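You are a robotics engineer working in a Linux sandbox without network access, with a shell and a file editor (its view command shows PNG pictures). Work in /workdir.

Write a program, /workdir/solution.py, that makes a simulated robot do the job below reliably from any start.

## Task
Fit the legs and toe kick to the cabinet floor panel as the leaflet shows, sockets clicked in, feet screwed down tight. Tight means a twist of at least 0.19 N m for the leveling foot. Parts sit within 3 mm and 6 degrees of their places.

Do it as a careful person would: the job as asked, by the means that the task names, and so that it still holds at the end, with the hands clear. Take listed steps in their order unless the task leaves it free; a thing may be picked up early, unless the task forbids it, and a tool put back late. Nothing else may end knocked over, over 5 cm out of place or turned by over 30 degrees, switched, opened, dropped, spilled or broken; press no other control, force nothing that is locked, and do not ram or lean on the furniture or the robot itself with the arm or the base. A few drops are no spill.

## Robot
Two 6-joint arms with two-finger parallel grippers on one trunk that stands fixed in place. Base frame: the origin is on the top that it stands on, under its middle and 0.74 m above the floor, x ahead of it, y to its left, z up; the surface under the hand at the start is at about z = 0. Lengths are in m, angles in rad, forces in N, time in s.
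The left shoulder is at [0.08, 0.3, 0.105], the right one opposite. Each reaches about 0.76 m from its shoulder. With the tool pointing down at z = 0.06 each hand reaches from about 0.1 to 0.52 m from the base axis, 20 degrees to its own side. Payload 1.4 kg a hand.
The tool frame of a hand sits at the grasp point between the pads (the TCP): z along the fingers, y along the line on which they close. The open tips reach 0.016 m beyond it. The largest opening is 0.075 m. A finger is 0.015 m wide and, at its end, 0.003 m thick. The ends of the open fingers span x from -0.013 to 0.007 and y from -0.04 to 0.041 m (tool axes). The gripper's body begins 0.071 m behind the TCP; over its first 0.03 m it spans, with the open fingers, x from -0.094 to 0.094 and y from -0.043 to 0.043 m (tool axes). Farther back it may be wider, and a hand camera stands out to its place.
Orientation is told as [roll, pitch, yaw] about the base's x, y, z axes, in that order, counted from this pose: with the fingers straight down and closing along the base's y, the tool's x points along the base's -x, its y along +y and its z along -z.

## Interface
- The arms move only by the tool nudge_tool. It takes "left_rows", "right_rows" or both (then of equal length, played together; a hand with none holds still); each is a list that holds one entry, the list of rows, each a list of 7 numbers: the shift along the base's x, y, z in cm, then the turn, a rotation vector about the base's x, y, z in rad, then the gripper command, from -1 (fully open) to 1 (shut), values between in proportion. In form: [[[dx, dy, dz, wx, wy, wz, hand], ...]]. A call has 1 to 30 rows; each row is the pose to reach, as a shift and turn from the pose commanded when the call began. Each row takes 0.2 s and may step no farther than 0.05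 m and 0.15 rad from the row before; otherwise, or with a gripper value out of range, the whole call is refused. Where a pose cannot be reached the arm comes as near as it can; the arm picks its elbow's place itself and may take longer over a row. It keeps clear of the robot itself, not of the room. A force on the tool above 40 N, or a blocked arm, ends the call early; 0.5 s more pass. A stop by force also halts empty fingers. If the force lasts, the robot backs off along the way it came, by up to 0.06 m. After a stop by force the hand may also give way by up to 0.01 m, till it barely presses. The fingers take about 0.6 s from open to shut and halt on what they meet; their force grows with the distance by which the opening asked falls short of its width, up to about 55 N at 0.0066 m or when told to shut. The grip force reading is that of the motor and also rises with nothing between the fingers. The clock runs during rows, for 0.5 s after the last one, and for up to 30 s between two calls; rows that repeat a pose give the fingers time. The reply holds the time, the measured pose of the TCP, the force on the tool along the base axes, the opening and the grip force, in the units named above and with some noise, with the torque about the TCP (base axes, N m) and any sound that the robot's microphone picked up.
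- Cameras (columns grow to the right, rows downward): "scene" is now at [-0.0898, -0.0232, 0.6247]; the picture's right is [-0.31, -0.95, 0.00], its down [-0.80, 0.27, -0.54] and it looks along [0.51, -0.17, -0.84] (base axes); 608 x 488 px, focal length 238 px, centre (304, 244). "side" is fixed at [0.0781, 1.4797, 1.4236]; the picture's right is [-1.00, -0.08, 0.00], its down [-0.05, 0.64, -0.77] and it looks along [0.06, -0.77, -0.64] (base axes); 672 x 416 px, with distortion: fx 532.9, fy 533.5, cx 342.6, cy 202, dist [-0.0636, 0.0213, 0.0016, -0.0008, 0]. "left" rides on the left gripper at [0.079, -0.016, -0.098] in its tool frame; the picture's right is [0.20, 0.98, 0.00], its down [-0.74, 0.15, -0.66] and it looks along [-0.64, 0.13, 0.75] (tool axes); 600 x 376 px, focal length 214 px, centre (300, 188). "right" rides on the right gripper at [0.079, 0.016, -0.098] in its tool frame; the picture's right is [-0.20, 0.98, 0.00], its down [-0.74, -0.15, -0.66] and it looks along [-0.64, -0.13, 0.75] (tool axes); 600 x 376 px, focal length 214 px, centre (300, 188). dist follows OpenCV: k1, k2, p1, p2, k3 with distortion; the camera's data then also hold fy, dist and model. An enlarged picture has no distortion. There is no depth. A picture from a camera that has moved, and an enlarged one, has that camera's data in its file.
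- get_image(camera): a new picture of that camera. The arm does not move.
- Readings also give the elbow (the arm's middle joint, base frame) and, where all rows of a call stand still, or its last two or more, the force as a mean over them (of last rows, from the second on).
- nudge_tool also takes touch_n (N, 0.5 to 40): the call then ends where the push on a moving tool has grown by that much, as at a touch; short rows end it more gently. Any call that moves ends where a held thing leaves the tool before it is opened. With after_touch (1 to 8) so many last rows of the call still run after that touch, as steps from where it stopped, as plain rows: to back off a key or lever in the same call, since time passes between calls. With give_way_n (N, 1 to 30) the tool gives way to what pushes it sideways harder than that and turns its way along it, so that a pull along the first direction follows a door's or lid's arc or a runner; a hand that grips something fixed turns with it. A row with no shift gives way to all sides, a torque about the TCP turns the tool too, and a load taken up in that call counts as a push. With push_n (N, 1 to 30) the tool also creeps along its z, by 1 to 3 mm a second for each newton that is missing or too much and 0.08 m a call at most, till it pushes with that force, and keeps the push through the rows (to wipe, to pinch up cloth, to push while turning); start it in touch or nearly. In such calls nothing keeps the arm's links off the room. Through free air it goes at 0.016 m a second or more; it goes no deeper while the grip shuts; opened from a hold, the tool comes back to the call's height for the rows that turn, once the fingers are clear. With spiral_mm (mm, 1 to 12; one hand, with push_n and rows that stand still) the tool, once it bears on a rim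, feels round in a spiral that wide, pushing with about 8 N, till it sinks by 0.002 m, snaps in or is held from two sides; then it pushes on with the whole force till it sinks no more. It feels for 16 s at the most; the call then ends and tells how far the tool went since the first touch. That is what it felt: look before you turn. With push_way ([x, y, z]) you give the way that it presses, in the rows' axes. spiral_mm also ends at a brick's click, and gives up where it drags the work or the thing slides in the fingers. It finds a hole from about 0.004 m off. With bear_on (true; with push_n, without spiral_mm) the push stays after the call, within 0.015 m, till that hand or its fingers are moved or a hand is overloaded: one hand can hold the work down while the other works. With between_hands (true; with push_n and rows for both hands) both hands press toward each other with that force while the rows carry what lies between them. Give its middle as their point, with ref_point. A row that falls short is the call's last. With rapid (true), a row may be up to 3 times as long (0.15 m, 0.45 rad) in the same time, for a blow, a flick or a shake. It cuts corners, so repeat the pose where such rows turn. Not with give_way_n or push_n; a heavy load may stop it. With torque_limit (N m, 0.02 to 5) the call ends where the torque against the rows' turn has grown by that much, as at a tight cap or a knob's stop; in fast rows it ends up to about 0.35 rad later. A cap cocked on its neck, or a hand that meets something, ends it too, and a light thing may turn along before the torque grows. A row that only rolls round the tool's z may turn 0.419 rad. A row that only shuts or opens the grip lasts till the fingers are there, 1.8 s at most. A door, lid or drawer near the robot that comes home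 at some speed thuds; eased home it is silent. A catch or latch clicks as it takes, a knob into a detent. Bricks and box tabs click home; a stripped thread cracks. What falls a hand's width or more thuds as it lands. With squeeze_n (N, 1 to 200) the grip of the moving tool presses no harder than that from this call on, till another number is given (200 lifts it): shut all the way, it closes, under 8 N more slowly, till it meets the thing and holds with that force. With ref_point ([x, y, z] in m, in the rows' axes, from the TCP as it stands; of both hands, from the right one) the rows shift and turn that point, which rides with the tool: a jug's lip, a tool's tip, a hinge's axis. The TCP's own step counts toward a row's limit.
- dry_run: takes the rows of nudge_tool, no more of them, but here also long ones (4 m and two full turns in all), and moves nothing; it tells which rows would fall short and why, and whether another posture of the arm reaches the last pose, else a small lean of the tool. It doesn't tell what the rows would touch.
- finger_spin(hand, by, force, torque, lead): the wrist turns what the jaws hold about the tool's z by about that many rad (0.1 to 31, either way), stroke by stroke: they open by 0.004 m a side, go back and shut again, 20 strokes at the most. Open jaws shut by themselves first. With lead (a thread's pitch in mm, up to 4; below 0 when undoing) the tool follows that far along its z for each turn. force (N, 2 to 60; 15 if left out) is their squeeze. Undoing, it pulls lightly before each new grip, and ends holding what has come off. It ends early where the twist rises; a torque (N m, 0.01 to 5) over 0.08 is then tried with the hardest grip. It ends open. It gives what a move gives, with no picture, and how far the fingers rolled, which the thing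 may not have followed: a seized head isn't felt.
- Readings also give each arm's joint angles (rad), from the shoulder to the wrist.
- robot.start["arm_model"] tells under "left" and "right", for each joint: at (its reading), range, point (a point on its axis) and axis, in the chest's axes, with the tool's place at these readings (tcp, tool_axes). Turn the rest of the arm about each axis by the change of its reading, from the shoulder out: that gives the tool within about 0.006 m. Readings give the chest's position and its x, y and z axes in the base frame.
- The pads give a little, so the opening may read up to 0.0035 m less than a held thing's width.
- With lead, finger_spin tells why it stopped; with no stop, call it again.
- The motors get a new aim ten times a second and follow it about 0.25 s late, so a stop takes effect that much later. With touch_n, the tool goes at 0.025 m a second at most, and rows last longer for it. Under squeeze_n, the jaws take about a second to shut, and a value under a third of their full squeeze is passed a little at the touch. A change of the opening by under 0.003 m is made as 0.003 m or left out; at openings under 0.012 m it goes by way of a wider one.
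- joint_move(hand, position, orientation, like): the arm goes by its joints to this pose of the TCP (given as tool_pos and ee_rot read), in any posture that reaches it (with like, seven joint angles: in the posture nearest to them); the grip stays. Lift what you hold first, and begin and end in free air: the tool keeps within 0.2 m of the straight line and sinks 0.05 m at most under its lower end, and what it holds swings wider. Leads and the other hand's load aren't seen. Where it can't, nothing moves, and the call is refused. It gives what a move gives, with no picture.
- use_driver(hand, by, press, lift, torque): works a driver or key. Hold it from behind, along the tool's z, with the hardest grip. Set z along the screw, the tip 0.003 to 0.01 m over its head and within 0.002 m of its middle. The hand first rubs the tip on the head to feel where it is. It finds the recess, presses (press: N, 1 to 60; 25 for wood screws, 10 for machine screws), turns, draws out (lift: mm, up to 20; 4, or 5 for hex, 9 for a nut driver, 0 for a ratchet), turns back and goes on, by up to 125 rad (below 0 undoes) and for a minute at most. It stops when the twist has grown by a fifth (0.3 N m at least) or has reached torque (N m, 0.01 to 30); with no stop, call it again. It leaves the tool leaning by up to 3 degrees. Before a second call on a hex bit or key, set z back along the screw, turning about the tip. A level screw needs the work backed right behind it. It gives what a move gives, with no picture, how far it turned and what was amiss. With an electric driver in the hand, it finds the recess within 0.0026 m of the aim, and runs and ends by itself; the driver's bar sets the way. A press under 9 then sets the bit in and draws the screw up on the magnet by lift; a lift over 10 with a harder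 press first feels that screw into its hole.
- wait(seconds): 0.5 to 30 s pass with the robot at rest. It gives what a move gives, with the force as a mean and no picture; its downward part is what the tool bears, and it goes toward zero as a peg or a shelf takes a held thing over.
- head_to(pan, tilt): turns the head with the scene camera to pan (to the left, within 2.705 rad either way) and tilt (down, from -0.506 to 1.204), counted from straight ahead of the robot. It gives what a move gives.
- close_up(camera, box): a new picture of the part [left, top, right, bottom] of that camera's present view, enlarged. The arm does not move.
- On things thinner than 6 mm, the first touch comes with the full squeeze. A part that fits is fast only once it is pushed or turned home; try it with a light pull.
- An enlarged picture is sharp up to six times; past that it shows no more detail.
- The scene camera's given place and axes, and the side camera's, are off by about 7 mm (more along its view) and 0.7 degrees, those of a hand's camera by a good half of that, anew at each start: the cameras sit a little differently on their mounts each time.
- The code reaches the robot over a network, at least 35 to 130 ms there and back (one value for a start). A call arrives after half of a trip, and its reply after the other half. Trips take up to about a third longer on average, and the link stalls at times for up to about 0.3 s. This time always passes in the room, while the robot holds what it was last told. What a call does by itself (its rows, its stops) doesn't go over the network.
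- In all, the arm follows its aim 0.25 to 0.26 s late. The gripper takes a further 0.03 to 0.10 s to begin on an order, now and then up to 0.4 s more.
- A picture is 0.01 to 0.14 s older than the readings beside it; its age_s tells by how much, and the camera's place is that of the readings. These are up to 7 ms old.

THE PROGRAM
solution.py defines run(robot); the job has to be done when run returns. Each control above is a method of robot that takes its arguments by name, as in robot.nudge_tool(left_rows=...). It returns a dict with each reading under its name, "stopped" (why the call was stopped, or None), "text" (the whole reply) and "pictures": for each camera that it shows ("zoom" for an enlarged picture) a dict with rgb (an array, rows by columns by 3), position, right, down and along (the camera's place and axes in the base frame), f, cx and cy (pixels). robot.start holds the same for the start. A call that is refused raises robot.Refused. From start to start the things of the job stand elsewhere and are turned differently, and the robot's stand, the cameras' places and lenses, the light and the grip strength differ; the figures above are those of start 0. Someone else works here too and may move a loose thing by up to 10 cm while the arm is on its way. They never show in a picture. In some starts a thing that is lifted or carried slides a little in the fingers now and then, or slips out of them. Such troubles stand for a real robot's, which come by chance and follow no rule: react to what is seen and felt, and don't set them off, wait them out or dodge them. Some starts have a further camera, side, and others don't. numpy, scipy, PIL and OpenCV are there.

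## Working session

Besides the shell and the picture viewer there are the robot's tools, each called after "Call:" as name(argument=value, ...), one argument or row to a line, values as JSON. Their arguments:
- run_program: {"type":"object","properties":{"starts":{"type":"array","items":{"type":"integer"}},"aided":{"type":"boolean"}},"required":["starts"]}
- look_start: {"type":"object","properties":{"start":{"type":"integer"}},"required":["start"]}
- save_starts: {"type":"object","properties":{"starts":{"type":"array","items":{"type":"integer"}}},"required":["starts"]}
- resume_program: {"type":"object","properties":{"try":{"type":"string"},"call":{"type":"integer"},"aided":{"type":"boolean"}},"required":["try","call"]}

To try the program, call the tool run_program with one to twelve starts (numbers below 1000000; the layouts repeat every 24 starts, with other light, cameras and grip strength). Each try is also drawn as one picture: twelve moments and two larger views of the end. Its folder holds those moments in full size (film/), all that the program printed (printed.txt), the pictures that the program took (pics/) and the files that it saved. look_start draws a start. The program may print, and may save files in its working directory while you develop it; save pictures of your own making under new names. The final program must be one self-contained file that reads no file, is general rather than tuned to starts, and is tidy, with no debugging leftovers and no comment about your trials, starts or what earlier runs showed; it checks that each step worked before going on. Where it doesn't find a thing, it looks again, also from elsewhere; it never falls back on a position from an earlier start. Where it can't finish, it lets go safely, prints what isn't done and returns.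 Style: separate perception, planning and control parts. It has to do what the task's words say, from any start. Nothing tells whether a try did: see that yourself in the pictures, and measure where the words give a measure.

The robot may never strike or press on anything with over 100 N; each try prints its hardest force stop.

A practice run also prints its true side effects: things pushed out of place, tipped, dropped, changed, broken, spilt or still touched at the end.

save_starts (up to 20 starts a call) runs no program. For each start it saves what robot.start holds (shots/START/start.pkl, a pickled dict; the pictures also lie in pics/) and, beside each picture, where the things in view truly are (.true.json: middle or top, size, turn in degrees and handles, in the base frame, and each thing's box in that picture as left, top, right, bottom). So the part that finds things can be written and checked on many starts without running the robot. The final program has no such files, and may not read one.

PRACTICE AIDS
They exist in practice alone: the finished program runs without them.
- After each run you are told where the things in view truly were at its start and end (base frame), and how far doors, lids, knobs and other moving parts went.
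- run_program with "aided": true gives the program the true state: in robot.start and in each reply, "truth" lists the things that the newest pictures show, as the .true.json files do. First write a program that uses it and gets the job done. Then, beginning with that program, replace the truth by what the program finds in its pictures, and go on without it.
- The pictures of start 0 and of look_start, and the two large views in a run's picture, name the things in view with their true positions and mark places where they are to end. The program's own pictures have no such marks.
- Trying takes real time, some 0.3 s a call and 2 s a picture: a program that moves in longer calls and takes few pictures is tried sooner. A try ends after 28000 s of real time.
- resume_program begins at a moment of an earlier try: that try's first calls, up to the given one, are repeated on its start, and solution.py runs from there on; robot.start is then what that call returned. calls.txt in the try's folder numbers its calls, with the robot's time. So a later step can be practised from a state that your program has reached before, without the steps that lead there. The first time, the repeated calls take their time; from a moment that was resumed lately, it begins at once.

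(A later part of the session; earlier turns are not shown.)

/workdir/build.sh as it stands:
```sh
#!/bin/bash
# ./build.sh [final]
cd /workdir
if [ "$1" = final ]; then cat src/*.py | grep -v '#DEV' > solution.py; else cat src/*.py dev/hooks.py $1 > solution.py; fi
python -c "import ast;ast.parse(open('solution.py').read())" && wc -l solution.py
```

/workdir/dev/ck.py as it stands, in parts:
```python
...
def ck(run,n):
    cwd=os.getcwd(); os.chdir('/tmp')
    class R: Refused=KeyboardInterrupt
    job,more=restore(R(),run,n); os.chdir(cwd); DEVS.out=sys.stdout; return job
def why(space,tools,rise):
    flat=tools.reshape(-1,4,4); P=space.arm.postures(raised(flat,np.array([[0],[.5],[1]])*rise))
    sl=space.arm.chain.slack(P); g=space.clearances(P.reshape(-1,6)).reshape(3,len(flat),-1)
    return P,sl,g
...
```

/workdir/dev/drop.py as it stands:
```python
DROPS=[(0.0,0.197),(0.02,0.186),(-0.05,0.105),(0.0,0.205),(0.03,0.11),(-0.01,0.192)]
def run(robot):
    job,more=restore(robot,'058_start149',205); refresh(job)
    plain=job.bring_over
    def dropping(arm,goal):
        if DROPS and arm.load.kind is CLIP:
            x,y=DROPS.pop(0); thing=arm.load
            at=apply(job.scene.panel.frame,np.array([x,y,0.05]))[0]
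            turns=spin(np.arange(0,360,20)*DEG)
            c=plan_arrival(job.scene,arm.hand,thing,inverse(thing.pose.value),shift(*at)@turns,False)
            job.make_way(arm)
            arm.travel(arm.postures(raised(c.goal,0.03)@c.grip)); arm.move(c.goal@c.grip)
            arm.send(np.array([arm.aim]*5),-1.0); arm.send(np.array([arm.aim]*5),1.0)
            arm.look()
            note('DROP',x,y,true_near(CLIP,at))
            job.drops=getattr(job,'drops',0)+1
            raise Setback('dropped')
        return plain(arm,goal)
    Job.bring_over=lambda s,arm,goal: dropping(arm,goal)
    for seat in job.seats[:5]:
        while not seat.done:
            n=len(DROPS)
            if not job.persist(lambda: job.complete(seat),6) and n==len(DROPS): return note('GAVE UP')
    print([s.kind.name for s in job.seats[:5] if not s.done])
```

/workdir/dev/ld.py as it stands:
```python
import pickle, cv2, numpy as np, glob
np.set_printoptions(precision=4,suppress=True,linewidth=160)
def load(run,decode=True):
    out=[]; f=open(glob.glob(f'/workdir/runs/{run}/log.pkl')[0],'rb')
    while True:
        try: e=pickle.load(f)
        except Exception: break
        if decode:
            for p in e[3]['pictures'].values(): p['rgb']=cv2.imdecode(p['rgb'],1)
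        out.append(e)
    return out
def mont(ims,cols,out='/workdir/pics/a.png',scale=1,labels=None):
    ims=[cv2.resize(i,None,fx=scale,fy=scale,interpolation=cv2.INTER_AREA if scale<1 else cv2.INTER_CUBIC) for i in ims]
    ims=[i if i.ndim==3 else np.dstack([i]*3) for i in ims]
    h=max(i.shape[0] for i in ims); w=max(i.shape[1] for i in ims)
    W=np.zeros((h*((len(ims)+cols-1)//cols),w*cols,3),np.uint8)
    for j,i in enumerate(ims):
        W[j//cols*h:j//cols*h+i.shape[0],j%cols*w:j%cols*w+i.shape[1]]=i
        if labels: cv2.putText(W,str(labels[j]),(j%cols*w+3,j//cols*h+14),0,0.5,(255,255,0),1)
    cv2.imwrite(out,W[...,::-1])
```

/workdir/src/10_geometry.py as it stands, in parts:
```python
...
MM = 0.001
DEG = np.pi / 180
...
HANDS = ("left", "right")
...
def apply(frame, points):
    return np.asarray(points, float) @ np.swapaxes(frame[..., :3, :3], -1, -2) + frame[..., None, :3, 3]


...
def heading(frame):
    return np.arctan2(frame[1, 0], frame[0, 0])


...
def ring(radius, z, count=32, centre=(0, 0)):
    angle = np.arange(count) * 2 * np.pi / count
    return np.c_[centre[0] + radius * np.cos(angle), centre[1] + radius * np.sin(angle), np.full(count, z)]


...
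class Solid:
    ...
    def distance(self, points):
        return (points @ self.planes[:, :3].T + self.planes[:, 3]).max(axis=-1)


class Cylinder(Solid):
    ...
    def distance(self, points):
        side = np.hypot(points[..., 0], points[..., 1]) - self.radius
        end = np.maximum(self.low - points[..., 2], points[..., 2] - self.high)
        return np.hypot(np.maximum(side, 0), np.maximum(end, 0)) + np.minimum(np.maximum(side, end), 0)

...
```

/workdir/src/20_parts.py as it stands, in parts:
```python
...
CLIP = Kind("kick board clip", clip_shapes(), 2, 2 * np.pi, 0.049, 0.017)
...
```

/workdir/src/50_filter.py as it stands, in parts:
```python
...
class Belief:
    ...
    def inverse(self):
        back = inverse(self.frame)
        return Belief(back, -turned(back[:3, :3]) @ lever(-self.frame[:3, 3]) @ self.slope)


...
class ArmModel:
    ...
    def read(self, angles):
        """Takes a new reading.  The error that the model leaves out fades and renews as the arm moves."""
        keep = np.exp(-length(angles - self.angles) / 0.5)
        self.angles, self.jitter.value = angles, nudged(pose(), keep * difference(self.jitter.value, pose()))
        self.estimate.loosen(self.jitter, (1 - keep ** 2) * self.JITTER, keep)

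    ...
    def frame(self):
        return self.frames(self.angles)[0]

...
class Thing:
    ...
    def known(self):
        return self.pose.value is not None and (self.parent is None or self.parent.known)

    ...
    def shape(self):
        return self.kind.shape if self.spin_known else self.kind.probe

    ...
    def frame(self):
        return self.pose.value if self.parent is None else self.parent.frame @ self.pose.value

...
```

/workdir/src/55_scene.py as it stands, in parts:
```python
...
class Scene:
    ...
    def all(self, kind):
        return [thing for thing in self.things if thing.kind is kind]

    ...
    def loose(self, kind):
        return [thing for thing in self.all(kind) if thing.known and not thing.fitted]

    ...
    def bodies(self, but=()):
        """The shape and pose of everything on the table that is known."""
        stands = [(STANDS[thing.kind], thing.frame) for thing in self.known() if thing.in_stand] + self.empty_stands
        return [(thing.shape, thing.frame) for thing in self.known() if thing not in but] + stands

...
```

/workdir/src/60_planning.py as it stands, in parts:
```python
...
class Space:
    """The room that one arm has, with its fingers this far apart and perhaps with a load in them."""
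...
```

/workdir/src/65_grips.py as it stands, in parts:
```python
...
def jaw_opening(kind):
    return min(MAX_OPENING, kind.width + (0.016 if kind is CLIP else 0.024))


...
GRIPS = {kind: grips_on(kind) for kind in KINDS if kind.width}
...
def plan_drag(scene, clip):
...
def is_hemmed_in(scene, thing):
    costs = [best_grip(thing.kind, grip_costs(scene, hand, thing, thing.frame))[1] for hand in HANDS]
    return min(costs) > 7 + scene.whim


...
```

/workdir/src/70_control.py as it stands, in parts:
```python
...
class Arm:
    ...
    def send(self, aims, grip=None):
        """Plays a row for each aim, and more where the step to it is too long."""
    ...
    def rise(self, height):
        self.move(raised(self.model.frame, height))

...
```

Call:
resume_program(
  try="runs/058_start149",
  call=205,
  aided=true,
)

```text
start 149: the program ran to its end; ended at 613 s after 114 calls; force stops 0; side effects: none; picture: runs/064_start149/film.png
truly, at the start (base frame, m): leg post middle [0.21, -0.425, 0.057], turned -90.0 degrees; leg post middle [0.28, -0.425, 0.057], turned -90.0 degrees; leg post middle [0.35, -0.425, 0.057], turned -90.0 degrees; leg post middle [0.42, -0.425, 0.057], turned -90.0 degrees; kick board clip middle [0.478, 0.166, 0.015], turned -56.0 degrees; kick board clip middle [0.413, 0.293, 0.015], turned -86.0 degrees; toe kick board middle [0.365, 0.08, 0.042], turned 0.0 degrees; leg socket middle [0.101, 0.083, 0.019], turned -59.0 degrees; leveling foot middle [0.103, -0.48, 0.02], turned -83.0 degrees; leg socket middle [0.192, 0.189, 0.019], turned -78.0 degrees; leveling foot middle [0.152, -0.577, 0.02], turned -52.0 degrees; leg socket middle [0.293, 0.154, 0.019], turned -87.0 degrees; leveling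 foot middle [0.31, -0.519, 0.02], turned -88.0 degrees; leg socket middle [0.29, 0.234, 0.019], turned -75.0 degrees; leveling foot middle [0.36, -0.615, 0.02], turned -52.0 degrees; screw box middle [0.359, -0.89, 0.298], turned -88.0 degrees
truly, at the end (base frame, m): leg post middle [0.21, -0.425, 0.057], turned -90.0 degrees; leg post middle [0.28, -0.425, 0.057], turned -90.0 degrees; leg post middle [0.35, -0.425, 0.057], turned -90.0 degrees; leg post middle [0.42, -0.425, 0.057], turned -90.0 degrees; kick board clip middle [0.369, -0.033, 0.037], turned -88.0 degrees; kick board clip middle [0.345, 0.047, 0.015], turned -88.0 degrees; toe kick board middle [0.365, 0.08, 0.042], turned 0.0 degrees; leg socket middle [0.225, -0.305, 0.027], turned -91.0 degrees; leveling foot middle [0.103, -0.48, 0.02], turned -83.0 degrees; leg socket middle [0.355, -0.304, 0.027], turned 150.0 degrees; leveling foot middle [0.152, -0.577, 0.02], turned -52.0 degrees; leg socket middle [0.225, -0.035, 0.027], turned -91.0 degrees; leveling foot middle [0.31, -0.519, 0.02], turned -88.0 degrees; leg socket middle [0.355, -0.034, 0.027], turned -91.0 degrees; leveling foot middle [0.36, -0.615, 0.02], turned -52.0 degrees; cabinet floor panel middle [0.3, -0.17, 0.009], turned -90.0 degrees
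Setback: dropped
Setback: dropped
Setback: dropped
Setback: no free path
Setback: dropped
Setback: dropped
Setback: the kick board clip doesn't sit in the fingers as it did
Setback: no hand can do this with the kick board clip
[]
```

```bash
cd /workdir; grep -n -E "DROP|SETBACK|CARRY|DRAG|LOST|FOUND|FORGET|FITTED|gripped|pick miss|MOVED" runs/064_start149/out.txt | cut -c1-250
```

```text
2:[205 1s] CARRY left kick board clip [ 0.4   0.29 -0.  ] [ 0.35 -0.04  0.02] True 8.349337336028531 [ -1.75  -9.9  -19.95]
11:[212 11s] pick miss [ 0.77  0.34  0.52 -0.68 -2.05 -1.53] [ 0.93 -0.39  4.31 -0.59 -6.78 -1.84]
13:[213 12s] gripped 0.0459 0.049
21:[221 26s] DROP 0.0 0.197 {'name': 'kick board clip', 'centre': [0.309, 0.018, 0.033], 'size': [0.049, 0.076, 0.03], 'yaw': -132.0, 'tilt': 0, 'foot_top_z': [0.018, 0.048]}
22:[221 26s] SETBACK dropped 
23:[221 26s] LOST kick board clip 0.0
40:[224 32s]     FOUND kick board clip q 0.75 n 106 s 7.0 d 0.31 [294  24  18] True err [-1.   5.6 -0.1] yaw 42.0 tilt 0/0.0
45:[224 33s] CARRY left kick board clip [0.29 0.02 0.02] [ 0.35 -0.04  0.02] True 8.407208136208068 [ -1.75  -9.9  -19.95]
62:[230 44s] pick miss [-0.13  0.82  0.84 -5.38 -2.84  0.85] [ 0.1  -0.46  5.6  -6.94 -4.92 -1.61]
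64:[231 46s] gripped 0.0459 0.049
71:[238 56s] DROP 0.02 0.186 {'name': 'kick board clip', 'centre': [0.345, 0.047, 0.015], 'size': [0.049, 0.076, 0.03], 'yaw': -88.0, 'tilt': 0, 'foot_top_z': [0.0, 0.03]}
72:[238 56s] SETBACK dropped 
73:[238 56s] LOST kick board clip 0.0
91:[241 61s]     FOUND kick board clip q 0.70 n 82 s 0.1 d 0.35 [326  43   0] True err [-4.6 -3.7 -0. ] yaw -2.0 tilt 0/0.0
96:[241 62s] CARRY left kick board clip [ 0.47  0.15 -0.  ] [ 0.35 -0.04  0.02] True 9.693280557462106 [-0.87 -9.97 -9.97]
99:[244 66s]    MOVED kick board clip 0.39 [-0.95  3.43 -0.53 -1.38  0.46  9.39]
106:[248 71s] pick miss [ 0.08  0.79  2.37 -1.9  -5.8   1.09] [ 0.39 -0.43  7.3  -4.39 -8.93 -0.66]
108:[249 74s] pick miss [ 0.88  0.58  0.25 -0.45 -1.8  -0.46] [ 1.01 -0.03  7.48 -4.61 -9.83 -0.9 ]
110:[250 75s] gripped 0.0471 0.049
117:[257 88s] DROP -0.05 0.105 {'name': 'kick board clip', 'centre': [0.293, -0.054, 0.033], 'size': [0.049, 0.076, 0.03], 'yaw': -126.0, 'tilt': 0, 'foot_top_z': [0.018, 0.048]}
118:[257 88s] SETBACK dropped 
119:[257 88s] LOST kick board clip 0.0
138:[260 93s]     FOUND kick board clip q 0.74 n 98 s 0.0 d 0.36 [276 -48  18] True err [-3.2  5.6 -0. ] yaw 36.0 tilt 0/0.0
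143:[260 94s] CARRY right kick board clip [ 0.28 -0.05  0.02] [ 0.35 -0.04  0.02] True 8.990865084322744 [ 0.  0. 10.]
154:[264 103s]    MOVED kick board clip 0.46 [-0.52 -0.99  0.12  0.22 -0.23 -1.12]
169:[268 109s] pick miss [ 0.17  1.34  3.13  8.72 -6.96 -3.  ] [ 0.27  0.75  4.64  4.33 -2.59 -1.11]
171:[269 111s] pick miss [ 0.27 -0.17  1.65  0.08 -4.54 -0.36] [ 0.46  0.63  5.8   4.38 -4.86 -1.29]
173:[270 113s] gripped 0.0459 0.049
175:[271 145s] SETBACK no free path 
182:[277 182s] DROP 0.03 0.11 {'name': 'kick board clip', 'centre': [0.343, -0.055, 0.061], 'size': [0.049, 0.076, 0.03], 'yaw': -69.0, 'tilt': 0, 'foot_top_z': [0.046, 0.076]}
183:[277 182s] SETBACK dropped 
190:[283 190s] DROP -0.01 0.192 {'name': 'kick board clip', 'centre': [0.294, 0.032, 0.036], 'size': [0.049, 0.076, 0.03], 'yaw': -27.0, 'tilt': 5, 'foot_top_z': [0.017, 0.054]}
191:[283 190s] SETBACK dropped 
204:[287 194s] SETBACK the kick board clip doesn't sit in the fingers as it did 
205:[287 194s] LOST kick board clip 0.0
221:[290 201s]     FOUND kick board clip q 0.81 n 79 s 0.1 d 0.43 [281  34   0] True err [  1.6   2.4 -21. ] yaw -63.0 tilt 5/0.0
226:[290 203s] SETBACK no hand can do this with the kick board clip 
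244:[292 210s]     FOUND kick board clip q 0.82 n 103 s 5.7 d 0.32 [284  18  19] True err [  3.1 -14.5  -0.7] yaw -63.7 tilt 5/5.2
248:[292 211s] CARRY right kick board clip [0.28 0.02 0.02] [ 0.35 -0.04  0.02] True 8.701499945937332 [  1.75 -19.95   9.9 ]
259:[295 217s]    MOVED kick board clip 0.59 [-0.65 -1.02  0.24  3.   -3.73 -4.8 ]
275:[299 225s] pick miss [-0.23  0.82  0.36  3.2  -2.34  5.83] [-0.18  1.39  5.67  4.05 -2.18  1.83]
277:[300 226s] gripped 0.0477 0.049
291:[304 236s]     FOUND kick board clip q 0.77 n 97 s 0.2 d 0.22 [326  43   0] True err [-4.5 -3.9  0. ] yaw -2.0 tilt 0/0.1
326:[319 268s] FITTED kick board clip [-0.03  0.21 -0.36 -1.25 13.27 29.45] 
```

```bash
cd /workdir/dev; sed -i 's/^DROPS=.*/DROPS=[(0.0,0.2),(-0.01,0.204),(-0.02,0.198),(0.0,0.208),(0.01,0.196)]/; s/x,y,0.05\]/x,y,0.024]/' drop.py; cd ..; ./build.sh dev/drop.py
```

```text
2704 solution.py
```

Call:
resume_program(
  try="runs/058_start149",
  call=205,
  aided=true,
)

```text
start 149: the program ran to its end; ended at 534 s after 80 calls; force stops 0; side effects: none; picture: runs/065_start149/film.png
truly, at the start (base frame, m): leg post middle [0.21, -0.425, 0.057], turned -90.0 degrees; leg post middle [0.28, -0.425, 0.057], turned -90.0 degrees; leg post middle [0.35, -0.425, 0.057], turned -90.0 degrees; leg post middle [0.42, -0.425, 0.057], turned -90.0 degrees; kick board clip middle [0.478, 0.166, 0.015], turned -56.0 degrees; kick board clip middle [0.413, 0.293, 0.015], turned -86.0 degrees; toe kick board middle [0.365, 0.08, 0.042], turned 0.0 degrees; leg socket middle [0.101, 0.083, 0.019], turned -59.0 degrees; leveling foot middle [0.103, -0.48, 0.02], turned -83.0 degrees; leg socket middle [0.192, 0.189, 0.019], turned -78.0 degrees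; leveling foot middle [0.152, -0.577, 0.02], turned -52.0 degrees; leg socket middle [0.293, 0.154, 0.019], turned -87.0 degrees; leveling foot middle [0.31, -0.519, 0.02], turned -88.0 degrees; leg socket middle [0.29, 0.234, 0.019], turned -75.0 degrees; leveling foot middle [0.36, -0.615, 0.02], turned -52.0 degrees; screw box middle [0.359, -0.89, 0.298], turned -88.0 degrees
truly, at the end (base frame, m): leg post middle [0.21, -0.425, 0.057], turned -90.0 degrees; leg post middle [0.28, -0.425, 0.057], turned -90.0 degrees; leg post middle [0.35, -0.425, 0.057], turned -90.0 degrees; leg post middle [0.42, -0.425, 0.057], turned -90.0 degrees; kick board clip middle [0.369, -0.035, 0.037], turned -90.0 degrees; kick board clip middle [0.296, 0.045, 0.024], turned -105.0 degrees; toe kick board middle [0.365, 0.081, 0.042], turned 0.0 degrees; leg socket middle [0.225, -0.305, 0.027], turned -91.0 degrees; leveling foot middle [0.103, -0.48, 0.02], turned -83.0 degrees; leg socket middle [0.355, -0.304, 0.027], turned 150.0 degrees; leveling foot middle [0.152, -0.577, 0.02], turned -52.0 degrees; leg socket middle [0.225, -0.035, 0.027], turned -91.0 degrees; leveling foot middle [0.31, -0.519, 0.02], turned -88.0 degrees; leg socket middle [0.355, -0.034, 0.027], turned -91.0 degrees; leveling foot middle [0.36, -0.615, 0.02], turned -52.0 degrees; cabinet floor panel middle [0.3, -0.17, 0.009], turned -90.0 degrees
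Setback: dropped
Setback: dropped
Setback: dropped
Setback: dropped
Setback: dropped
[]
```

```bash
cd /workdir; grep -n -E "DROP|SETBACK|CARRY|DRAG|LOST|FOUND|FORGET|FITTED|gripped|pick miss|MOVED|GAVE" runs/065_start149/out.txt | cut -c1-250
```

```text
2:[205 0s] CARRY left kick board clip [ 0.4   0.29 -0.  ] [ 0.35 -0.04  0.02] True 8.349337336028531 [ -1.75  -9.9  -19.95]
11:[212 9s] pick miss [-0.34  0.11  0.67  0.41  0.   -0.9 ] [ 0.4   0.29  4.74 -0.78 -6.77 -1.36]
13:[213 10s] gripped 0.0462 0.049
22:[222 27s] DROP 0.0 0.2 {'name': 'kick board clip', 'centre': [0.304, 0.019, 0.033], 'size': [0.049, 0.076, 0.03], 'yaw': -150.0, 'tilt': 0, 'foot_top_z': [0.018, 0.048]}
23:[222 27s] SETBACK dropped 
31:[229 61s] DROP -0.01 0.204 {'name': 'kick board clip', 'centre': [0.292, 0.02, 0.033], 'size': [0.049, 0.076, 0.03], 'yaw': -151.0, 'tilt': 0, 'foot_top_z': [0.018, 0.048]}
32:[229 61s] SETBACK dropped 
39:[235 69s] DROP -0.02 0.198 {'name': 'kick board clip', 'centre': [0.287, 0.019, 0.033], 'size': [0.049, 0.076, 0.03], 'yaw': -151.0, 'tilt': 0, 'foot_top_z': [0.018, 0.048]}
40:[235 69s] SETBACK dropped 
48:[242 78s] DROP 0.0 0.208 {'name': 'kick board clip', 'centre': [0.304, 0.037, 0.027], 'size': [0.049, 0.076, 0.03], 'yaw': -152.0, 'tilt': 22, 'foot_top_z': [-0.003, 0.058]}
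49:[242 78s] SETBACK dropped 
50:[242 78s] LOST kick board clip 0.0
88:[248 93s]     FOUND kick board clip q 0.72 n 81 s 3.8 d 0.33 [292  41   9] True err [ 1.7 10.  -4.1] yaw 64.7 tilt 22/22.7
93:[248 94s] CARRY left kick board clip [ 0.46  0.15 -0.  ] [ 0.35 -0.04  0.02] True 10.208200328925361 [ -1.75  -9.9  -19.95]
97:[252 100s]    MOVED kick board clip 0.26 [-1.69 -0.19 -0.15 -0.57  0.12  4.41]
103:[255 105s] pick miss [  1.49  -0.47   3.88  -5.63 -11.35  -0.44] [ 1.13 -1.12  6.92 -2.14 -7.65 -0.54]
105:[256 107s] pick miss [-0.56  1.   -0.03 -4.07 -1.7   1.23] [ 0.74 -0.42  6.9  -4.18 -8.49  0.08]
107:[257 109s] gripped 0.0462 0.049
115:[265 136s] DROP 0.01 0.196 {'name': 'kick board clip', 'centre': [0.296, 0.045, 0.024], 'size': [0.049, 0.076, 0.03], 'yaw': -106.0, 'tilt': 22, 'foot_top_z': [-0.002, 0.051]}
116:[265 136s] SETBACK dropped 
122:[269 144s]    MOVED kick board clip 0.43 [ -3.1    1.78   2.49 124.91 294.14 -48.  ]
136:[273 155s] FORGET kick board clip [0.29 0.04 0.01]
139:[273 156s]     FOUND kick board clip q 0.60 n 53 s 13.3 d 0.14 [285  49   6] True err [  7.2  13.1 -11.6] yaw 11.1 tilt 22/44.9
164:[285 188s] FITTED kick board clip [-0.33 -0.13 -0.14 -4.83 10.08 -6.49] 
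```

```bash
cd /workdir/dev; python - <<'F'
s=open('drop.py').read()
import re
s=re.sub(r'DROPS=\[.*\]\n','DROPS=[(0.0,0.208),None,(0.0,0.21),(-0.02,0.208),(0.0,0.212)]\n',s,1)
s=s.replace("if DROPS and arm.load.kind is CLIP:","if DROPS and DROPS[0] is None: DROPS.pop(0)\n        elif DROPS and arm.load.kind is CLIP and job.carry.final:")
s=s.replace("arm.send(np.array([arm.aim]*5),-1.0); arm.send","arm.send(np.array([arm.aim]*5),-1.0); arm.rise(0.05); arm.send")
s=s.replace("seats[:5]","seats[:6]")
open('drop.py','w').write(s)
F
cat drop.py; cd ..; ./build.sh dev/drop.py
```

```text
DROPS=[(0.0,0.208),None,(0.0,0.21),(-0.02,0.208),(0.0,0.212)]
def run(robot):
    job,more=restore(robot,'058_start149',205); refresh(job)
    plain=job.bring_over
    def dropping(arm,goal):
        if DROPS and DROPS[0] is None: DROPS.pop(0)
        elif DROPS and arm.load.kind is CLIP and job.carry.final:
            x,y=DROPS.pop(0); thing=arm.load
            at=apply(job.scene.panel.frame,np.array([x,y,0.024]))[0]
            turns=spin(np.arange(0,360,20)*DEG)
            c=plan_arrival(job.scene,arm.hand,thing,inverse(thing.pose.value),shift(*at)@turns,False)
            job.make_way(arm)
            arm.travel(arm.postures(raised(c.goal,0.03)@c.grip)); arm.move(c.goal@c.grip)
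            arm.send(np.array([arm.aim]*5),-1.0); arm.rise(0.05); arm.send(np.array([arm.aim]*5),1.0)
            arm.look()
            note('DROP',x,y,true_near(CLIP,at))
            job.drops=getattr(job,'drops',0)+1
            raise Setback('dropped')
        return plain(arm,goal)
    Job.bring_over=lambda s,arm,goal: dropping(arm,goal)
    for seat in job.seats[:6]:
        while not seat.done:
            n=len(DROPS)
            if not job.persist(lambda: job.complete(seat),6) and n==len(DROPS): return note('GAVE UP')
    print([s.kind.name for s in job.seats[:6] if not s.done])
2705 solution.py<stdin>:3: DeprecationWarning: 'count' is passed as positional argument
```

Call:
resume_program(
  try="runs/058_start149",
  call=205,
  aided=true,
)

```text
start 149: the program ran to its end; ended at 510 s after 63 calls; force stops 0; side effects: none; picture: runs/066_start149/film.png
truly, at the start (base frame, m): leg post middle [0.21, -0.425, 0.057], turned -90.0 degrees; leg post middle [0.28, -0.425, 0.057], turned -90.0 degrees; leg post middle [0.35, -0.425, 0.057], turned -90.0 degrees; leg post middle [0.42, -0.425, 0.057], turned -90.0 degrees; kick board clip middle [0.478, 0.166, 0.015], turned -56.0 degrees; kick board clip middle [0.413, 0.293, 0.015], turned -86.0 degrees; toe kick board middle [0.365, 0.08, 0.042], turned 0.0 degrees; leg socket middle [0.101, 0.083, 0.019], turned -59.0 degrees; leveling foot middle [0.103, -0.48, 0.02], turned -83.0 degrees; leg socket middle [0.192, 0.189, 0.019], turned -78.0 degrees; leveling foot middle [0.152, -0.577, 0.02], turned -52.0 degrees; leg socket middle [0.293, 0.154, 0.019], turned -87.0 degrees; leveling foot middle [0.31, -0.519, 0.02], turned -88.0 degrees; leg socket middle [0.29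, 0.234, 0.019], turned -75.0 degrees; leveling foot middle [0.36, -0.615, 0.02], turned -52.0 degrees; screw box middle [0.359, -0.89, 0.298], turned -88.0 degrees
truly, at the end (base frame, m): leg post middle [0.21, -0.425, 0.057], turned -90.0 degrees; leg post middle [0.28, -0.425, 0.057], turned -90.0 degrees; leg post middle [0.35, -0.425, 0.057], turned -90.0 degrees; leg post middle [0.42, -0.425, 0.057], turned -90.0 degrees; kick board clip middle [0.369, -0.034, 0.037], turned -90.0 degrees; kick board clip middle [0.304, 0.039, 0.027], turned -140.0 degrees; toe kick board middle [0.365, 0.08, 0.042], turned 0.0 degrees; leg socket middle [0.225, -0.305, 0.027], turned -91.0 degrees; leveling foot middle [0.103, -0.48, 0.02], turned -83.0 degrees; leg socket middle [0.355, -0.304, 0.027], turned 150.0 degrees; leveling foot middle [0.152, -0.577, 0.02], turned -52.0 degrees; leg socket middle [0.225, -0.035, 0.027], turned -91.0 degrees; leveling foot middle [0.31, -0.519, 0.02], turned -88.0 degrees; leg socket middle [0.355, -0.034, 0.027], turned -91.0 degrees; leveling foot middle [0.36, -0.615, 0.02], turned -52.0 degrees; cabinet floor panel middle [0.3, -0.169, 0.009], turned -90.0 degrees
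Setback: dropped
Setback: no hand can do this with the kick board clip
Setback: no hand can do this with the kick board clip
Setback: no hand can do this with the kick board clip
Setback: no hand can do this with the kick board clip
Setback: no hand can do this with the kick board clip
Setback: no hand can do this with the kick board clip
```

```bash
cd /workdir; grep -n -E "DROP|SETBACK|CARRY|DRAG|LOST|FOUND|FORGET|FITTED|gripped|pick miss|MOVED|GAVE" runs/066_start149/out.txt | cut -c1-250
```

```text
2:[205 0s] CARRY left kick board clip [ 0.4   0.29 -0.  ] [ 0.35 -0.04  0.02] True 8.349337336028531 [ -1.75  -9.9  -19.95]
11:[212 11s] pick miss [ 0.02 -0.86  1.17 -0.33 -3.16  0.81] [ 0.57 -0.57  4.77 -1.36 -7.42  0.02]
13:[213 13s] gripped 0.0462 0.049
23:[223 33s] DROP 0.0 0.208 {'name': 'kick board clip', 'centre': [0.304, 0.039, 0.027], 'size': [0.049, 0.076, 0.03], 'yaw': -140.0, 'tilt': 22, 'foot_top_z': [-0.004, 0.057]}
24:[223 33s] SETBACK dropped 
25:[223 33s] LOST kick board clip 0.0
42:[226 39s]     FOUND kick board clip q 0.76 n 73 s 0.1 d 0.31 [288  41   9] True err [-1.4  7.1 -4.1] yaw 50.0 tilt 22/21.8
47:[226 40s] CARRY left kick board clip [ 0.46  0.15 -0.  ] [ 0.35 -0.04  0.02] True 9.695824360866142 [-0.87 -9.97 -9.97]
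50:[229 46s]    MOVED kick board clip 0.43 [-1.37  2.61 -0.73 -1.78  0.7  11.98]
57:[233 52s] pick miss [ 1.37 -0.47  1.84 -4.86 -8.62 -1.15] [ 1.37 -0.41  6.41 -3.41 -6.71 -2.18]
59:[234 54s] gripped 0.0465 0.049
101:[256 111s] FITTED kick board clip [ 0.12  0.18 -0.14 -1.12 -1.18 -5.97] 
103:[256 112s] SETBACK no hand can do this with the kick board clip 
120:[258 118s]     FOUND kick board clip q 0.71 n 78 s 0.2 d 0.34 [289  41   7] True err [-0.5  7.1 -5.6] yaw 50.0 tilt 22/21.7
124:[258 119s] SETBACK no hand can do this with the kick board clip 
142:[261 129s]     FOUND kick board clip q 0.65 n 106 s 0.1 d 0.36 [289  42   9] True err [-0.8  8.7 -4.4] yaw 50.0 tilt 22/21.6
146:[261 129s] SETBACK no hand can do this with the kick board clip 
162:[263 134s]     FOUND kick board clip q 0.55 n 108 s 13.2 d 0.40 [287  43  10] True err [-1.7  9.7 -4.4] yaw 52.9 tilt 22/21.5
166:[263 135s] SETBACK no hand can do this with the kick board clip 
183:[266 143s]     FOUND kick board clip q 0.77 n 78 s 4.2 d 0.30 [289  40   9] True err [-1.2  7.8 -4.5] yaw 52.7 tilt 22/22.6
187:[266 144s] SETBACK no hand can do this with the kick board clip 
202:[268 150s]     FOUND kick board clip q 0.73 n 108 s 0.1 d 0.33 [289  41   9] True err [-1.3  7.8 -4.3] yaw 50.0 tilt 22/21.3
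206:[268 151s] SETBACK no hand can do this with the kick board clip 
207:[268 151s] GAVE UP
```

```bash
cd /workdir/dev; cat ck.py; ls ../runs/066_start149/*.pkl; cat ../src/60_planning.py
```

```text
# offline access to a checkpoint:  from ck import *; job=ck('035_start9',268)
import sys,glob,json,pickle,os,builtins,__main__
from ld import *
exec(''.join(open(f).read() for f in sorted(glob.glob('/workdir/src/*.py'))+['/workdir/dev/hooks.py']))
def ck(run,n):
    cwd=os.getcwd(); os.chdir('/tmp')
    class R: Refused=KeyboardInterrupt
    job,more=restore(R(),run,n); os.chdir(cwd); DEVS.out=sys.stdout; return job
def why(space,tools,rise):
    flat=tools.reshape(-1,4,4); P=space.arm.postures(raised(flat,np.array([[0],[.5],[1]])*rise))
    sl=space.arm.chain.slack(P); g=space.clearances(P.reshape(-1,6)).reshape(3,len(flat),-1)
    return P,sl,g
class Done(BaseException): pass
def replay(run,n,upto,draw=None,patch=None):
    """runs the job from checkpoint n on the logged replies"""
    L={e[0]:e for e in load(run,False) if n<e[0]<=upto}
    class R:
        Refused=KeyboardInterrupt
        def __getattr__(s,k):
            def f(**kw):
                while DEVS.n in L and L[DEVS.n][1]!=k and k in('get_image','close_up'): 
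                    e=L[DEVS.n]; [a.take(e[3]) for a in job.arms.values() if e[1]=='nudge_tool']; DEVS.n+=1
                if DEVS.n not in L: raise Done
                if L[DEVS.n][1]!=k:
                    DEVS.n-=1; j=max(i for i in L if i<=DEVS.n and L[i][1]=='nudge_tool'); return L[j][3] if k!='dry_run' else {'text':''}
                d=dict(L[DEVS.n][3]); d['pictures']={c:dict(p,rgb=cv2.imdecode(p['rgb'],1)) for c,p in d['pictures'].items()}; return d
            return f
    os.chdir('/tmp'); job,more=restore(R(),run,n); DEVS.out=sys.stdout; DEVS.draw=draw
    try:
        for seat in job.seats:
            if not seat.done: job.persist(lambda: job.complete(seat))
    except Done: pass
    return job
def overlay(view,shape,frame,thing=None,scale=2,crop=True):
    fit=view.fit(shape,thing); e=fit.edges(frame,10**4); px=view.picture.pixels(apply(frame,e[:,:3])); ag=view.picture.agreement(frame[None],e,1.0)[0]
    im=cv2.resize((255*(view.picture.rgb/255)**.55).astype(np.uint8),None,fx=scale,fy=scale,interpolation=cv2.INTER_CUBIC)
    for p,a in zip(px,ag): cv2.circle(im,tuple(np.round(((p+.5)*scale-.5)*16).astype(int)),20,(0,255,0) if a>.4 else (255,0,0),-1,cv2.LINE_AA,4)
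    if crop and len(px):
        lo=np.maximum((px.min(0)-20)*scale,0).astype(int); hi=((px.max(0)+20)*scale).astype(int); im=im[lo[1]:hi[1],lo[0]:hi[0]]
    return im
../runs/066_start149/ck_205.pkl
../runs/066_start149/ck_226.pkl
../runs/066_start149/ck_256.pkl
../runs/066_start149/ck_258.pkl
../runs/066_start149/ck_261.pkl
../runs/066_start149/ck_263.pkl
../runs/066_start149/ck_266.pkl
../runs/066_start149/log.pkl


# ======================================================================================
# Planning: free space, paths and viewpoints
# ======================================================================================

FAR = 0.05
TRAVEL_MARGIN = 0.018
SLIDE = 0.018  # how far a load may slide down in the fingers unnoticed
JOINT_WEIGHTS = np.array([1.0, 1.0, 1.0, 0.5, 0.5, 0.3])
WRIST = 9


def remoteness(postures, others):
    """How far each posture is from the nearest of the others."""
    return np.min(length((postures[:, None] - np.reshape(others, (-1, 6))) * JOINT_WEIGHTS), axis=1, initial=np.inf)


def link_spheres(joints):
    """Spheres along the upper arm, the forearm and, from the index WRIST on, the wrist."""
    spans = [(1, 2, (0.15, 0.4, 0.7, 1.0), 0.04), (2, 3, (0.2, 0.4, 0.6, 0.8, 1.0), 0.04), (3, 4, (0.5, 1.0), 0.04)]
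    centres = [(1 - t) * joints[..., a, :] + t * joints[..., b, :] for a, b, ts, _ in spans for t in ts]
    return np.stack(centres, axis=-2), np.array([radius for _, _, ts, radius in spans for _ in ts])


def arm_spheres(arm, postures, on_tool):
    tools, joints = arm.frames(postures)
    centres, radii = link_spheres(joints)
    return np.concatenate([centres, apply(tools, on_tool[:, :3])], axis=-2), np.r_[radii, on_tool[:, 3]]


class Space:
    """The room that one arm has, with its fingers this far apart and perhaps with a load in them."""

    def __init__(self, scene, hand, opening, load=None, but=(), extra=(), alone=False, slide=0.0):
        self.arm, self.on_tool, self.refusals = scene.arms[hand], hand_spheres(opening), scene.refusals[hand]
        if load:
            skin = load.shape.skin()
            skin = apply(load.pose.value, np.vstack([skin, skin[skin[:, 2] < 0.015] - slide * Z]))
            self.on_tool = np.vstack([self.on_tool, np.c_[skin, np.zeros(len(skin))]])
        self.bodies = [(shape, pose()) for shape in (TABLE, SURROUNDINGS, MAST)] + list(extra)
        self.bodies += scene.bodies(but=[load, *but])
        self.bases = [arm.base.value for arm in scene.arms.values()]
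        other = next(arm for arm in scene.arms.values() if arm is not self.arm)
        self.other = None if alone else arm_spheres(other, other.angles, hand_spheres(other.opening)[-24:])

    def clearances(self, postures):
        """For each posture, the gap to each body, counted up to FAR."""
        centres, radii = arm_spheres(self.arm, postures, self.on_tool)
        gaps = [self.gap(shape, frame, centres[:, 1:], radii[1:]) for shape, frame in self.bodies]
        gaps.append(self.own_gap(centres, radii))
        if self.other:
            gaps.append(self.sphere_gap(centres, radii, self.other[0][None], self.other[1] + 0.01))
        return np.minimum(np.transpose(gaps), FAR)

    def own_gap(self, centres, radii):
        """The gap from the hand to the arms' bases and to its upper arm."""
        gaps = [self.gap(ARM_BASE, frame, centres[:, WRIST:], radii[WRIST:]) for frame in self.bases]
        gaps.append(self.sphere_gap(centres[:, WRIST + 2:], radii[WRIST + 2:], centres[:, :3], radii[:3]))
        return np.min(gaps, axis=0)

    @staticmethod
    def gap(shape, frame, centres, radii):
        near = length(centres - apply(frame, shape.middle)) < shape.radius + radii + FAR
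        gaps = np.full(near.shape, FAR + radii.max())
        if near.any():
            gaps[near] = shape.distance(apply(inverse(frame), centres[near]))
        return (gaps - radii).min(axis=1)

    @staticmethod
    def sphere_gap(centres, radii, others, other_radii):
        gaps = [length(centres - others[:, k:k + 1]) - radii - radius for k, radius in enumerate(other_radii)]
        return np.min(gaps, axis=(0, 2))

    def path(self, goal, random):
        """Postures that lead from the present one to the goal, by straight moves of the joints."""
        ends = np.array([self.arm.angles, goal])
        end_gaps, end_tools = self.clearances(ends), self.arm.frames(ends)[0]

        def free(postures, margin):
            away = length(self.arm.frames(postures)[0][:, None, :3, 3] - end_tools[:, :3, 3])
            needed = np.minimum(margin, (end_gaps - 1.5 * MM + 0.15 * away[..., None]).min(axis=1))
            return np.all(self.clearances(postures) >= needed, axis=1)

        def free_between(a, b, margin):
            return free(np.linspace(a, b, 3 + int(length((b - a) * JOINT_WEIGHTS) / 0.03)), margin).all()

        if free_between(*ends, TRAVEL_MARGIN):
            return [goal]
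        for margin, count in ((TRAVEL_MARGIN, 400), (TRAVEL_MARGIN, 1500), (0.6 * TRAVEL_MARGIN, 3000)):
            nodes = self.detours(ends, count, random)
            nodes = np.vstack([ends, nodes[free(nodes, margin + 3 * MM)][:250]])
            route = shortest_route(nodes, lambda a, b: free_between(a, b, margin))
            if route:
                return route
        raise Setback("no free path")

    def detours(self, ends, count, random):
        """Reachable postures scattered round the straight way, mostly above it."""
        between = ends[0] + np.clip(random.uniform(-0.2, 1.2, (count, 1)), 0, 1) * (ends[1] - ends[0])
        tools = self.arm.frames(between)[0]
        scatter = random.normal(size=(count, 6)) * (0.07, 0.07, 0.05, 0.2, 0.2, 0.5) + (0, 0, 0.05, 0, 0, 0)
        scatter *= random.uniform(0.3, 1.3, (count, 1))
        postures = self.arm.postures(pose(rot(scatter[:, 3:]) @ tools[:, :3, :3], tools[:, :3, 3] + scatter[:, :3]))
        return postures[(self.arm.chain.slack(postures) > 0.08) & (remoteness(postures, self.refusals) > 0.2)]


def shortest_route(nodes, is_free):
    """A chain of short links from the first node to the second, with its corners cut where they can be.

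    Only the links that it would use are tested; nodes whose links turn out blocked are shunned ever more.
    """
    costs = length((nodes[:, None] - nodes) * JOINT_WEIGHTS) ** 2.5 + 0.02
    link_is_free = functools.cache(lambda a, b: is_free(nodes[a], nodes[b]))
    for _ in range(400):
        before = dijkstra(costs, indices=0, return_predecessors=True)[1]
        if before[1] < 0:
            break
        route = [1]
        while route[0]:
            route.insert(0, before[route[0]])
        blocked = [link for link in zip(route, route[1:]) if not link_is_free(*link)]
        for link in blocked:
            costs[link] = costs[link[::-1]] = np.inf
            costs[:, link] *= 1.3
        if not blocked:
            kept = [0]
            while kept[-1] != 1:
                kept.append(next(node for node in route[::-1] if link_is_free(kept[-1], node)))
            return list(nodes[kept[1:]])
    return None


def tool_over(arm, bearing, reach, height, tilt=0.0, roll=0.0):
    """Tool poses in polar terms about the arm's base; the tilt leans the fingers outward."""
    place = pose(rot(-np.multiply.outer(tilt, Y)), np.multiply.outer(reach, X) + np.multiply.outer(height, Z))
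    return arm.stand @ spin(bearing) @ place @ spin(roll) @ pose(TOOL_DOWN)


def viewpoints(scene, hand):
    """Free postures high over the table, not leaning far back, drawn at random; and the camera's poses there."""
    arm = scene.arms[hand]
    draws = scene.random.uniform((-1.9, 0.12, 0.15, -0.1, -1.7), (1.9, 0.33, 0.26, 0.7, 1.7), (900, 5))
    postures = arm.postures(tool_over(arm, *draws.T))
    postures = postures[(arm.chain.slack(postures) > 0.1) & (postures[:, 1] > -0.5)]
    postures = postures[remoteness(postures, scene.refusals[hand]) > 0.2]
    gaps = Space(scene, hand, MAX_OPENING, extra=[(UNSEEN, pose())], alone=not scene.board.held).clearances(postures)
    postures = postures[(gaps.min(axis=1) > TRAVEL_MARGIN) & (gaps[:, -1] > 0.04 * scene.board.held)]
    return postures, arm.frames(postures)[0] @ arm.mount.value


def in_plain_view(picture, points):
    """Which of these points, in the camera's frame, lie well inside the picture and away from the fingers."""
    columns, rows = np.moveaxis(picture.pixels(points) / picture.size, -1, 0)
    return picture.shows(points, 25) & ((rows < 0.42) | (abs(columns - 0.5) > 0.3) & (rows < 0.7))


def viewpoints_on_cells(scene, hand, picture, wanted):
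    """Postures from which the hand's camera shows much of the wanted cells, each with its worth."""
    arm, (postures, cameras) = scene.arms[hand], viewpoints(scene, hand)
    points = apply(inverse(cameras), CELLS + 0.025 * Z)
    steep = length(CELLS[:, :2] - cameras[:, None, :2, 3]) < 1.5 * cameras[:, None, 2, 3]
    sharp = np.clip((0.5 - length(points)) / 0.12, 0, 1)
    novelty = np.clip(remoteness(postures, scene.viewpoints[hand]), 0.1, 0.6)
    effort = (1 + 0.15 * remoteness(postures, arm.angles)) / novelty
    likely = np.argsort(-((in_plain_view(picture, points) * steep * sharp) @ wanted) / effort)[:12]
    return [((scene.cells_in_sight(arm, cameras[k], picture) > 0.9) * sharp[k] @ wanted / effort[k], hand, postures[k])
            for k in likely]


def viewpoints_on_end(scene, hand, picture, end):
    """Postures from which the hand's camera shows this end of the board from the side, each with its worth.

    A fitted post in the same picture adds to it, since it ties the picture to the panel.
    """
    def worth(k):
        shown = EdgeFit(picture, None, scene.blockers(arm, cameras[k], scene.board)).unblocked(points[k])
        legs = [len(EdgeFit(picture, POST.probe, scene.blockers(arm, cameras[k], post))
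                    .edges(inverse(cameras[k]) @ post.frame, most=90)) for post in posts]
        return worths[k] * shown.mean() ** 2 * (25 + max(legs, default=0))

    arm, (postures, cameras) = scene.arms[hand], viewpoints(scene, hand)
    upright = apply(end, np.linspace(BOARD_END.high, BOARD_END.high * (1, 1, 0.2), 8))
    posts = [post for post in scene.all(POST) if post.fitted and length(post.frame[:3, 3] - upright[-1]) < 0.12]
    points, sights = apply(inverse(cameras), upright), upright.mean(axis=0) - cameras[:, :3, 3]
    worths = in_plain_view(picture, points).all(axis=1) * np.sqrt(abs(sights @ end[:3, 0])) / length(sights) ** 2
    worths *= length(np.cross(sights, end[:3, 1])) / length(sights) / (1 + 0.1 * remoteness(postures, arm.angles))
    return [(worth(k), hand, postures[k]) for k in np.argsort(-worths)[:20] if worths[k]]
```

```bash
cd /workdir/dev; cat > x.py <<'F'
from ck import *
job=ck('066_start149',258); sc=job.scene
clip=sc.loose(CLIP)[0]; print(clip.frame, clip.spin_known, heading(clip.frame)/DEG)
grips,own=GRIPS[CLIP]
for h in HANDS:
    sp=Space(sc,h,jaw_opening(CLIP),but=[clip],alone=True)
    P,sl,g=why(sp,clip.frame@grips,CLIP.rise)
    g=g.min(0).reshape(36,9,-1); sl=sl.min(0).reshape(36,9)
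    names=['table','surr','mast']+[ (t.kind.name[:9]) for t in sc.known() if t is not clip]+['st']*9
    print(h)
    for i in range(36):
        ok=np.isfinite(own[i])&(sl[i]>.06)
        if ok.any():
            j=np.argmax(np.where(ok,g[i].min(1),-9)); print(i*10,'lean',j*10-40,'gap %.1f'%(1e3*g[i,j].min()),names[g[i,j].argmin()],'jaw tilt %.0f'%((clip.frame@grips)[i,j,2,1]/DEG))
print(is_hemmed_in(sc,clip)); d=plan_drag(sc,clip); print(d and (d.run,d.cost))
skin, others = apply(clip.frame, clip.shape.skin()), sc.bodies(but=[clip])
for run in ring(0.045,0,12):
    swept = skin + np.linspace(0, 1, 5)[:, None, None] * run
    gaps = np.array([shape.distance(apply(inverse(frame), swept)).min(axis=1) for shape, frame in others])
    bad=~np.all(gaps > np.minimum(gaps[:, :1], 0.01) - 1 * MM,axis=1); print(run,np.round(1e3*gaps[bad]))
F
python x.py
```

```text
Traceback (most recent call last):
  File "/workdir/dev/x.py", line 3, in <module>
    clip=sc.loose(CLIP)[0]; print(clip.frame, clip.spin_known, heading(clip.frame)/DEG)
         ~~~~~~~~~~~~~~^^^
IndexError: list index out of range
```

```bash
cd /workdir/dev; sed -i "s/'066_start149',258/'066_start149',256/" x.py; python x.py
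```

```text
Traceback (most recent call last):
  File "/workdir/dev/x.py", line 3, in <module>
    clip=sc.loose(CLIP)[0]; print(clip.frame, clip.spin_known, heading(clip.frame)/DEG)
         ~~~~~~~~~~~~~~^^^
IndexError: list index out of range
```

```bash
cd /workdir/dev; sed -n 42,124p ../runs/066_start149/out.txt | grep -v -E "move |track (leg|level|floor)" | cut -c1-200
```

```text
[226 39s]     FOUND kick board clip q 0.76 n 73 s 0.1 d 0.31 [288  41   9] True err [-1.4  7.1 -4.1] yaw 50.0 tilt 22/21.8
[226 39s] spin kick board clip -52 [0.9 0. ]
[226 39s]     track kick board clip q 0.69 n 133 s 2.6 d 0.31 [289  40   7] True err [-5.2 -3.  -1.7] yaw 4.3 tilt 22/21.5
[226 39s] missing []
[226 39s] checkpoint 226 []
[226 40s] CARRY left kick board clip [ 0.46  0.15 -0.  ] [ 0.35 -0.04  0.02] True 9.695824360866142 [-0.87 -9.97 -9.97]
[229 46s]    MOVED kick board clip 0.43 [-1.37  2.61 -0.73 -1.78  0.7  11.98]
[229 46s]     track kick board clip q 0.81 n 149 s 1.9 d 0.18 [463 157  -1] True err [-3.5 -0.5 -1.1] yaw 0.4 tilt 0/0.4
[230 46s]     track kick board clip q 0.79 n 149 s 2.6 d 0.18 [462 157   0] True err [-3.7 -0.5 -0. ] yaw 0.3 tilt 0/0.3
[230 46s] spin kick board clip 0.0 [0.71 0.  ]
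[232 50s]     track kick board clip q 0.76 n 168 s 0.4 d 0.16 [463 157   0] True err [-3.4 -0.5 -0.4] yaw 0.2 tilt 0/0.3
[233 52s] pick miss [ 1.37 -0.47  1.84 -4.86 -8.62 -1.15] [ 1.37 -0.41  6.41 -3.41 -6.71 -2.18]
[234 54s] gripped 0.0465 0.049
[239 64s]     track kick board clip q 0.76 n 116 s 2.4 d 0.14 [343 -34  70] True err [-8.3 -3.   0. ] yaw -0.0 tilt 0/0.6
[239 64s]     track kick board clip q 0.78 n 119 s 13.0 d 0.18 [287  41   8] True err [-7.8 -1.9 -0.7] yaw 3.6 tilt 22/21.8
[240 65s]     track kick board clip q 0.79 n 117 s 0.7 d 0.14 [344 -34  71] True err [-7.7 -3.6  0.4] yaw -0.1 tilt 0/0.8
[244 77s]     track kick board clip q 0.77 n 117 s 0.2 d 0.14 [346 -38  52] True err [-7.7 -3.1  0.5] yaw -0.4 tilt 0/0.5
[244 77s]     track kick board clip q 0.79 n 119 s 2.5 d 0.16 [287  41   9] True err [-7.1 -1.9 -0.5] yaw 3.5 tilt 22/21.8
[245 78s]     track kick board clip q 0.79 n 117 s 0.7 d 0.14 [346 -38  52] True err [-7.7 -3.4  0.7] yaw -0.5 tilt 0/0.5
[246 83s]    at [ 0.61  0.63 -0.54  0.24  2.27  1.06]
[247 86s]    at [ 0.58  0.95 -1.72  0.44 -0.    1.24]
[248 96s]    at [  0.65   1.15 -15.02  16.21   6.41   5.62]
[250 103s]    true {'name': 'kick board clip', 'centre': [0.369, -0.034, 0.038], 'size': [0.049, 0.076, 0.03], 'yaw': -90.0, 'tilt': 1, 'foot_top_z': [0.022, 0.054]}
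[250 103s]    true {'name': 'kick board clip', 'centre': [0.369, -0.034, 0.038], 'size': [0.049, 0.076, 0.03], 'yaw': -90.0, 'tilt': 1, 'foot_top_z': [0.022, 0.054]}
[252 107s]    pushed 12 [-0.04  0.02  0.08  1.17 -3.14 -0.17] 
[255 110s]     track kick board clip q 0.75 n 114 s 2.9 d 0.18 [287  42   8] True err [-7.1 -1.5 -0.7] yaw 3.5 tilt 22/21.8
[255 110s]     track kick board clip q 0.71 n 131 s 0.6 d 0.18 [348 -37  23] True err [-7.3 -3.2  1. ] yaw -0.6 tilt 0/0.5
[256 111s]     track kick board clip q 0.72 n 129 s 5.0 d 0.18 [347 -37  22] True err [-7.4 -3.2  0.5] yaw -0.5 tilt 0/0.2
[256 111s] spin kick board clip 0.0 [0.72 0.  ]
[256 111s] FITTED kick board clip [ 0.12  0.18 -0.14 -1.12 -1.18 -5.97] 
[256 111s] checkpoint 256 []
[256 112s] SETBACK no hand can do this with the kick board clip 
[256 112s] checkpoint 256 []
[258 115s]     track kick board clip q 0.69 n 128 s 2.2 d 0.39 [348 -37  23] True err [-6.9 -2.7  0.8] yaw -0.5 tilt 0/0.4
[258 115s]     seat kick board clip None
[258 117s]     try kick board clip q 0.47 n 78 s 0.2 d 0.35 [294  45   0] (array([0.33, 0.63, 0.57], dtype=float32), 0) err [  3.8   5.6 -11.9] yaw 50.0 tilt 22/0.0
[258 117s]     try kick board clip q 0.36 n 77 s 1.8 d 0.48 [429 -97   0] (array([0.33, 0.63, 0.57], dtype=float32), 0) err [ 73.8 -62.8 -21.9] yaw 0.0 tilt 0/0.0
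[258 117s]     try kick board clip q 0.47 n 78 s 7.4 d 0.35 [294  44   0] (array([0.33, 0.63, 0.58], dtype=float32), 0) err [  3.9   5.4 -11.9] yaw 49.9 tilt 22/0.0
[258 117s]     try kick board clip q 0.71 n 78 s 0.2 d 0.34 [289  41   7] (array([0.3 , 0.8 , 0.55], dtype=float32), 20) err [-0.4  7.2 -5.7] yaw 50.0 tilt 22/21.7
[258 117s]     try kick board clip q 0.70 n 76 s 5.8 d 0.33 [286  42  12] (array([0.33, 0.83, 0.55], dtype=float32), 20) err [-4.   8.5 -1.3] yaw 50.0 tilt 22/21.2
[258 117s]     try kick board clip q 0.70 n 77 s 3.3 d 0.34 [288  41   9] (array([0.31, 0.81, 0.54], dtype=float32), 20) err [-1.7  8.4 -4. ] yaw 52.5 tilt 22/20.9
[258 117s]     try kick board clip q 0.70 n 78 s 0.4 d 0.34 [289  41   8] (array([0.3 , 0.8 , 0.54], dtype=float32), 20) err [-0.8  7.4 -4.8] yaw 50.0 tilt 22/21.5
[258 117s]     try kick board clip q 0.70 n 77 s 10.6 d 0.34 [288  41   9] (array([0.31, 0.8 , 0.54], dtype=float32), 20) err [-1.7  8.6 -4.1] yaw 53.5 tilt 22/20.7
[258 118s]     try kick board clip q 0.68 n 75 s 17.2 d 0.34 [288  42   8] (array([0.32, 0.8 , 0.56], dtype=float32), 20) err [-1.5  8.3 -4.8] yaw 51.2 tilt 22/17.5
[258 118s]     FOUND kick board clip q 0.71 n 78 s 0.2 d 0.34 [289  41   7] True err [-0.5  7.1 -5.6] yaw 50.0 tilt 22/21.7
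[258 118s] spin kick board clip -52 [0.98 0.  ]
[258 118s]     track kick board clip q 0.66 n 148 s 1.1 d 0.34 [290  40   6] True err [-4.4 -2.9 -2.8] yaw 4.2 tilt 22/22.1
[258 118s] missing []
[258 119s] SETBACK no hand can do this with the kick board clip 
```

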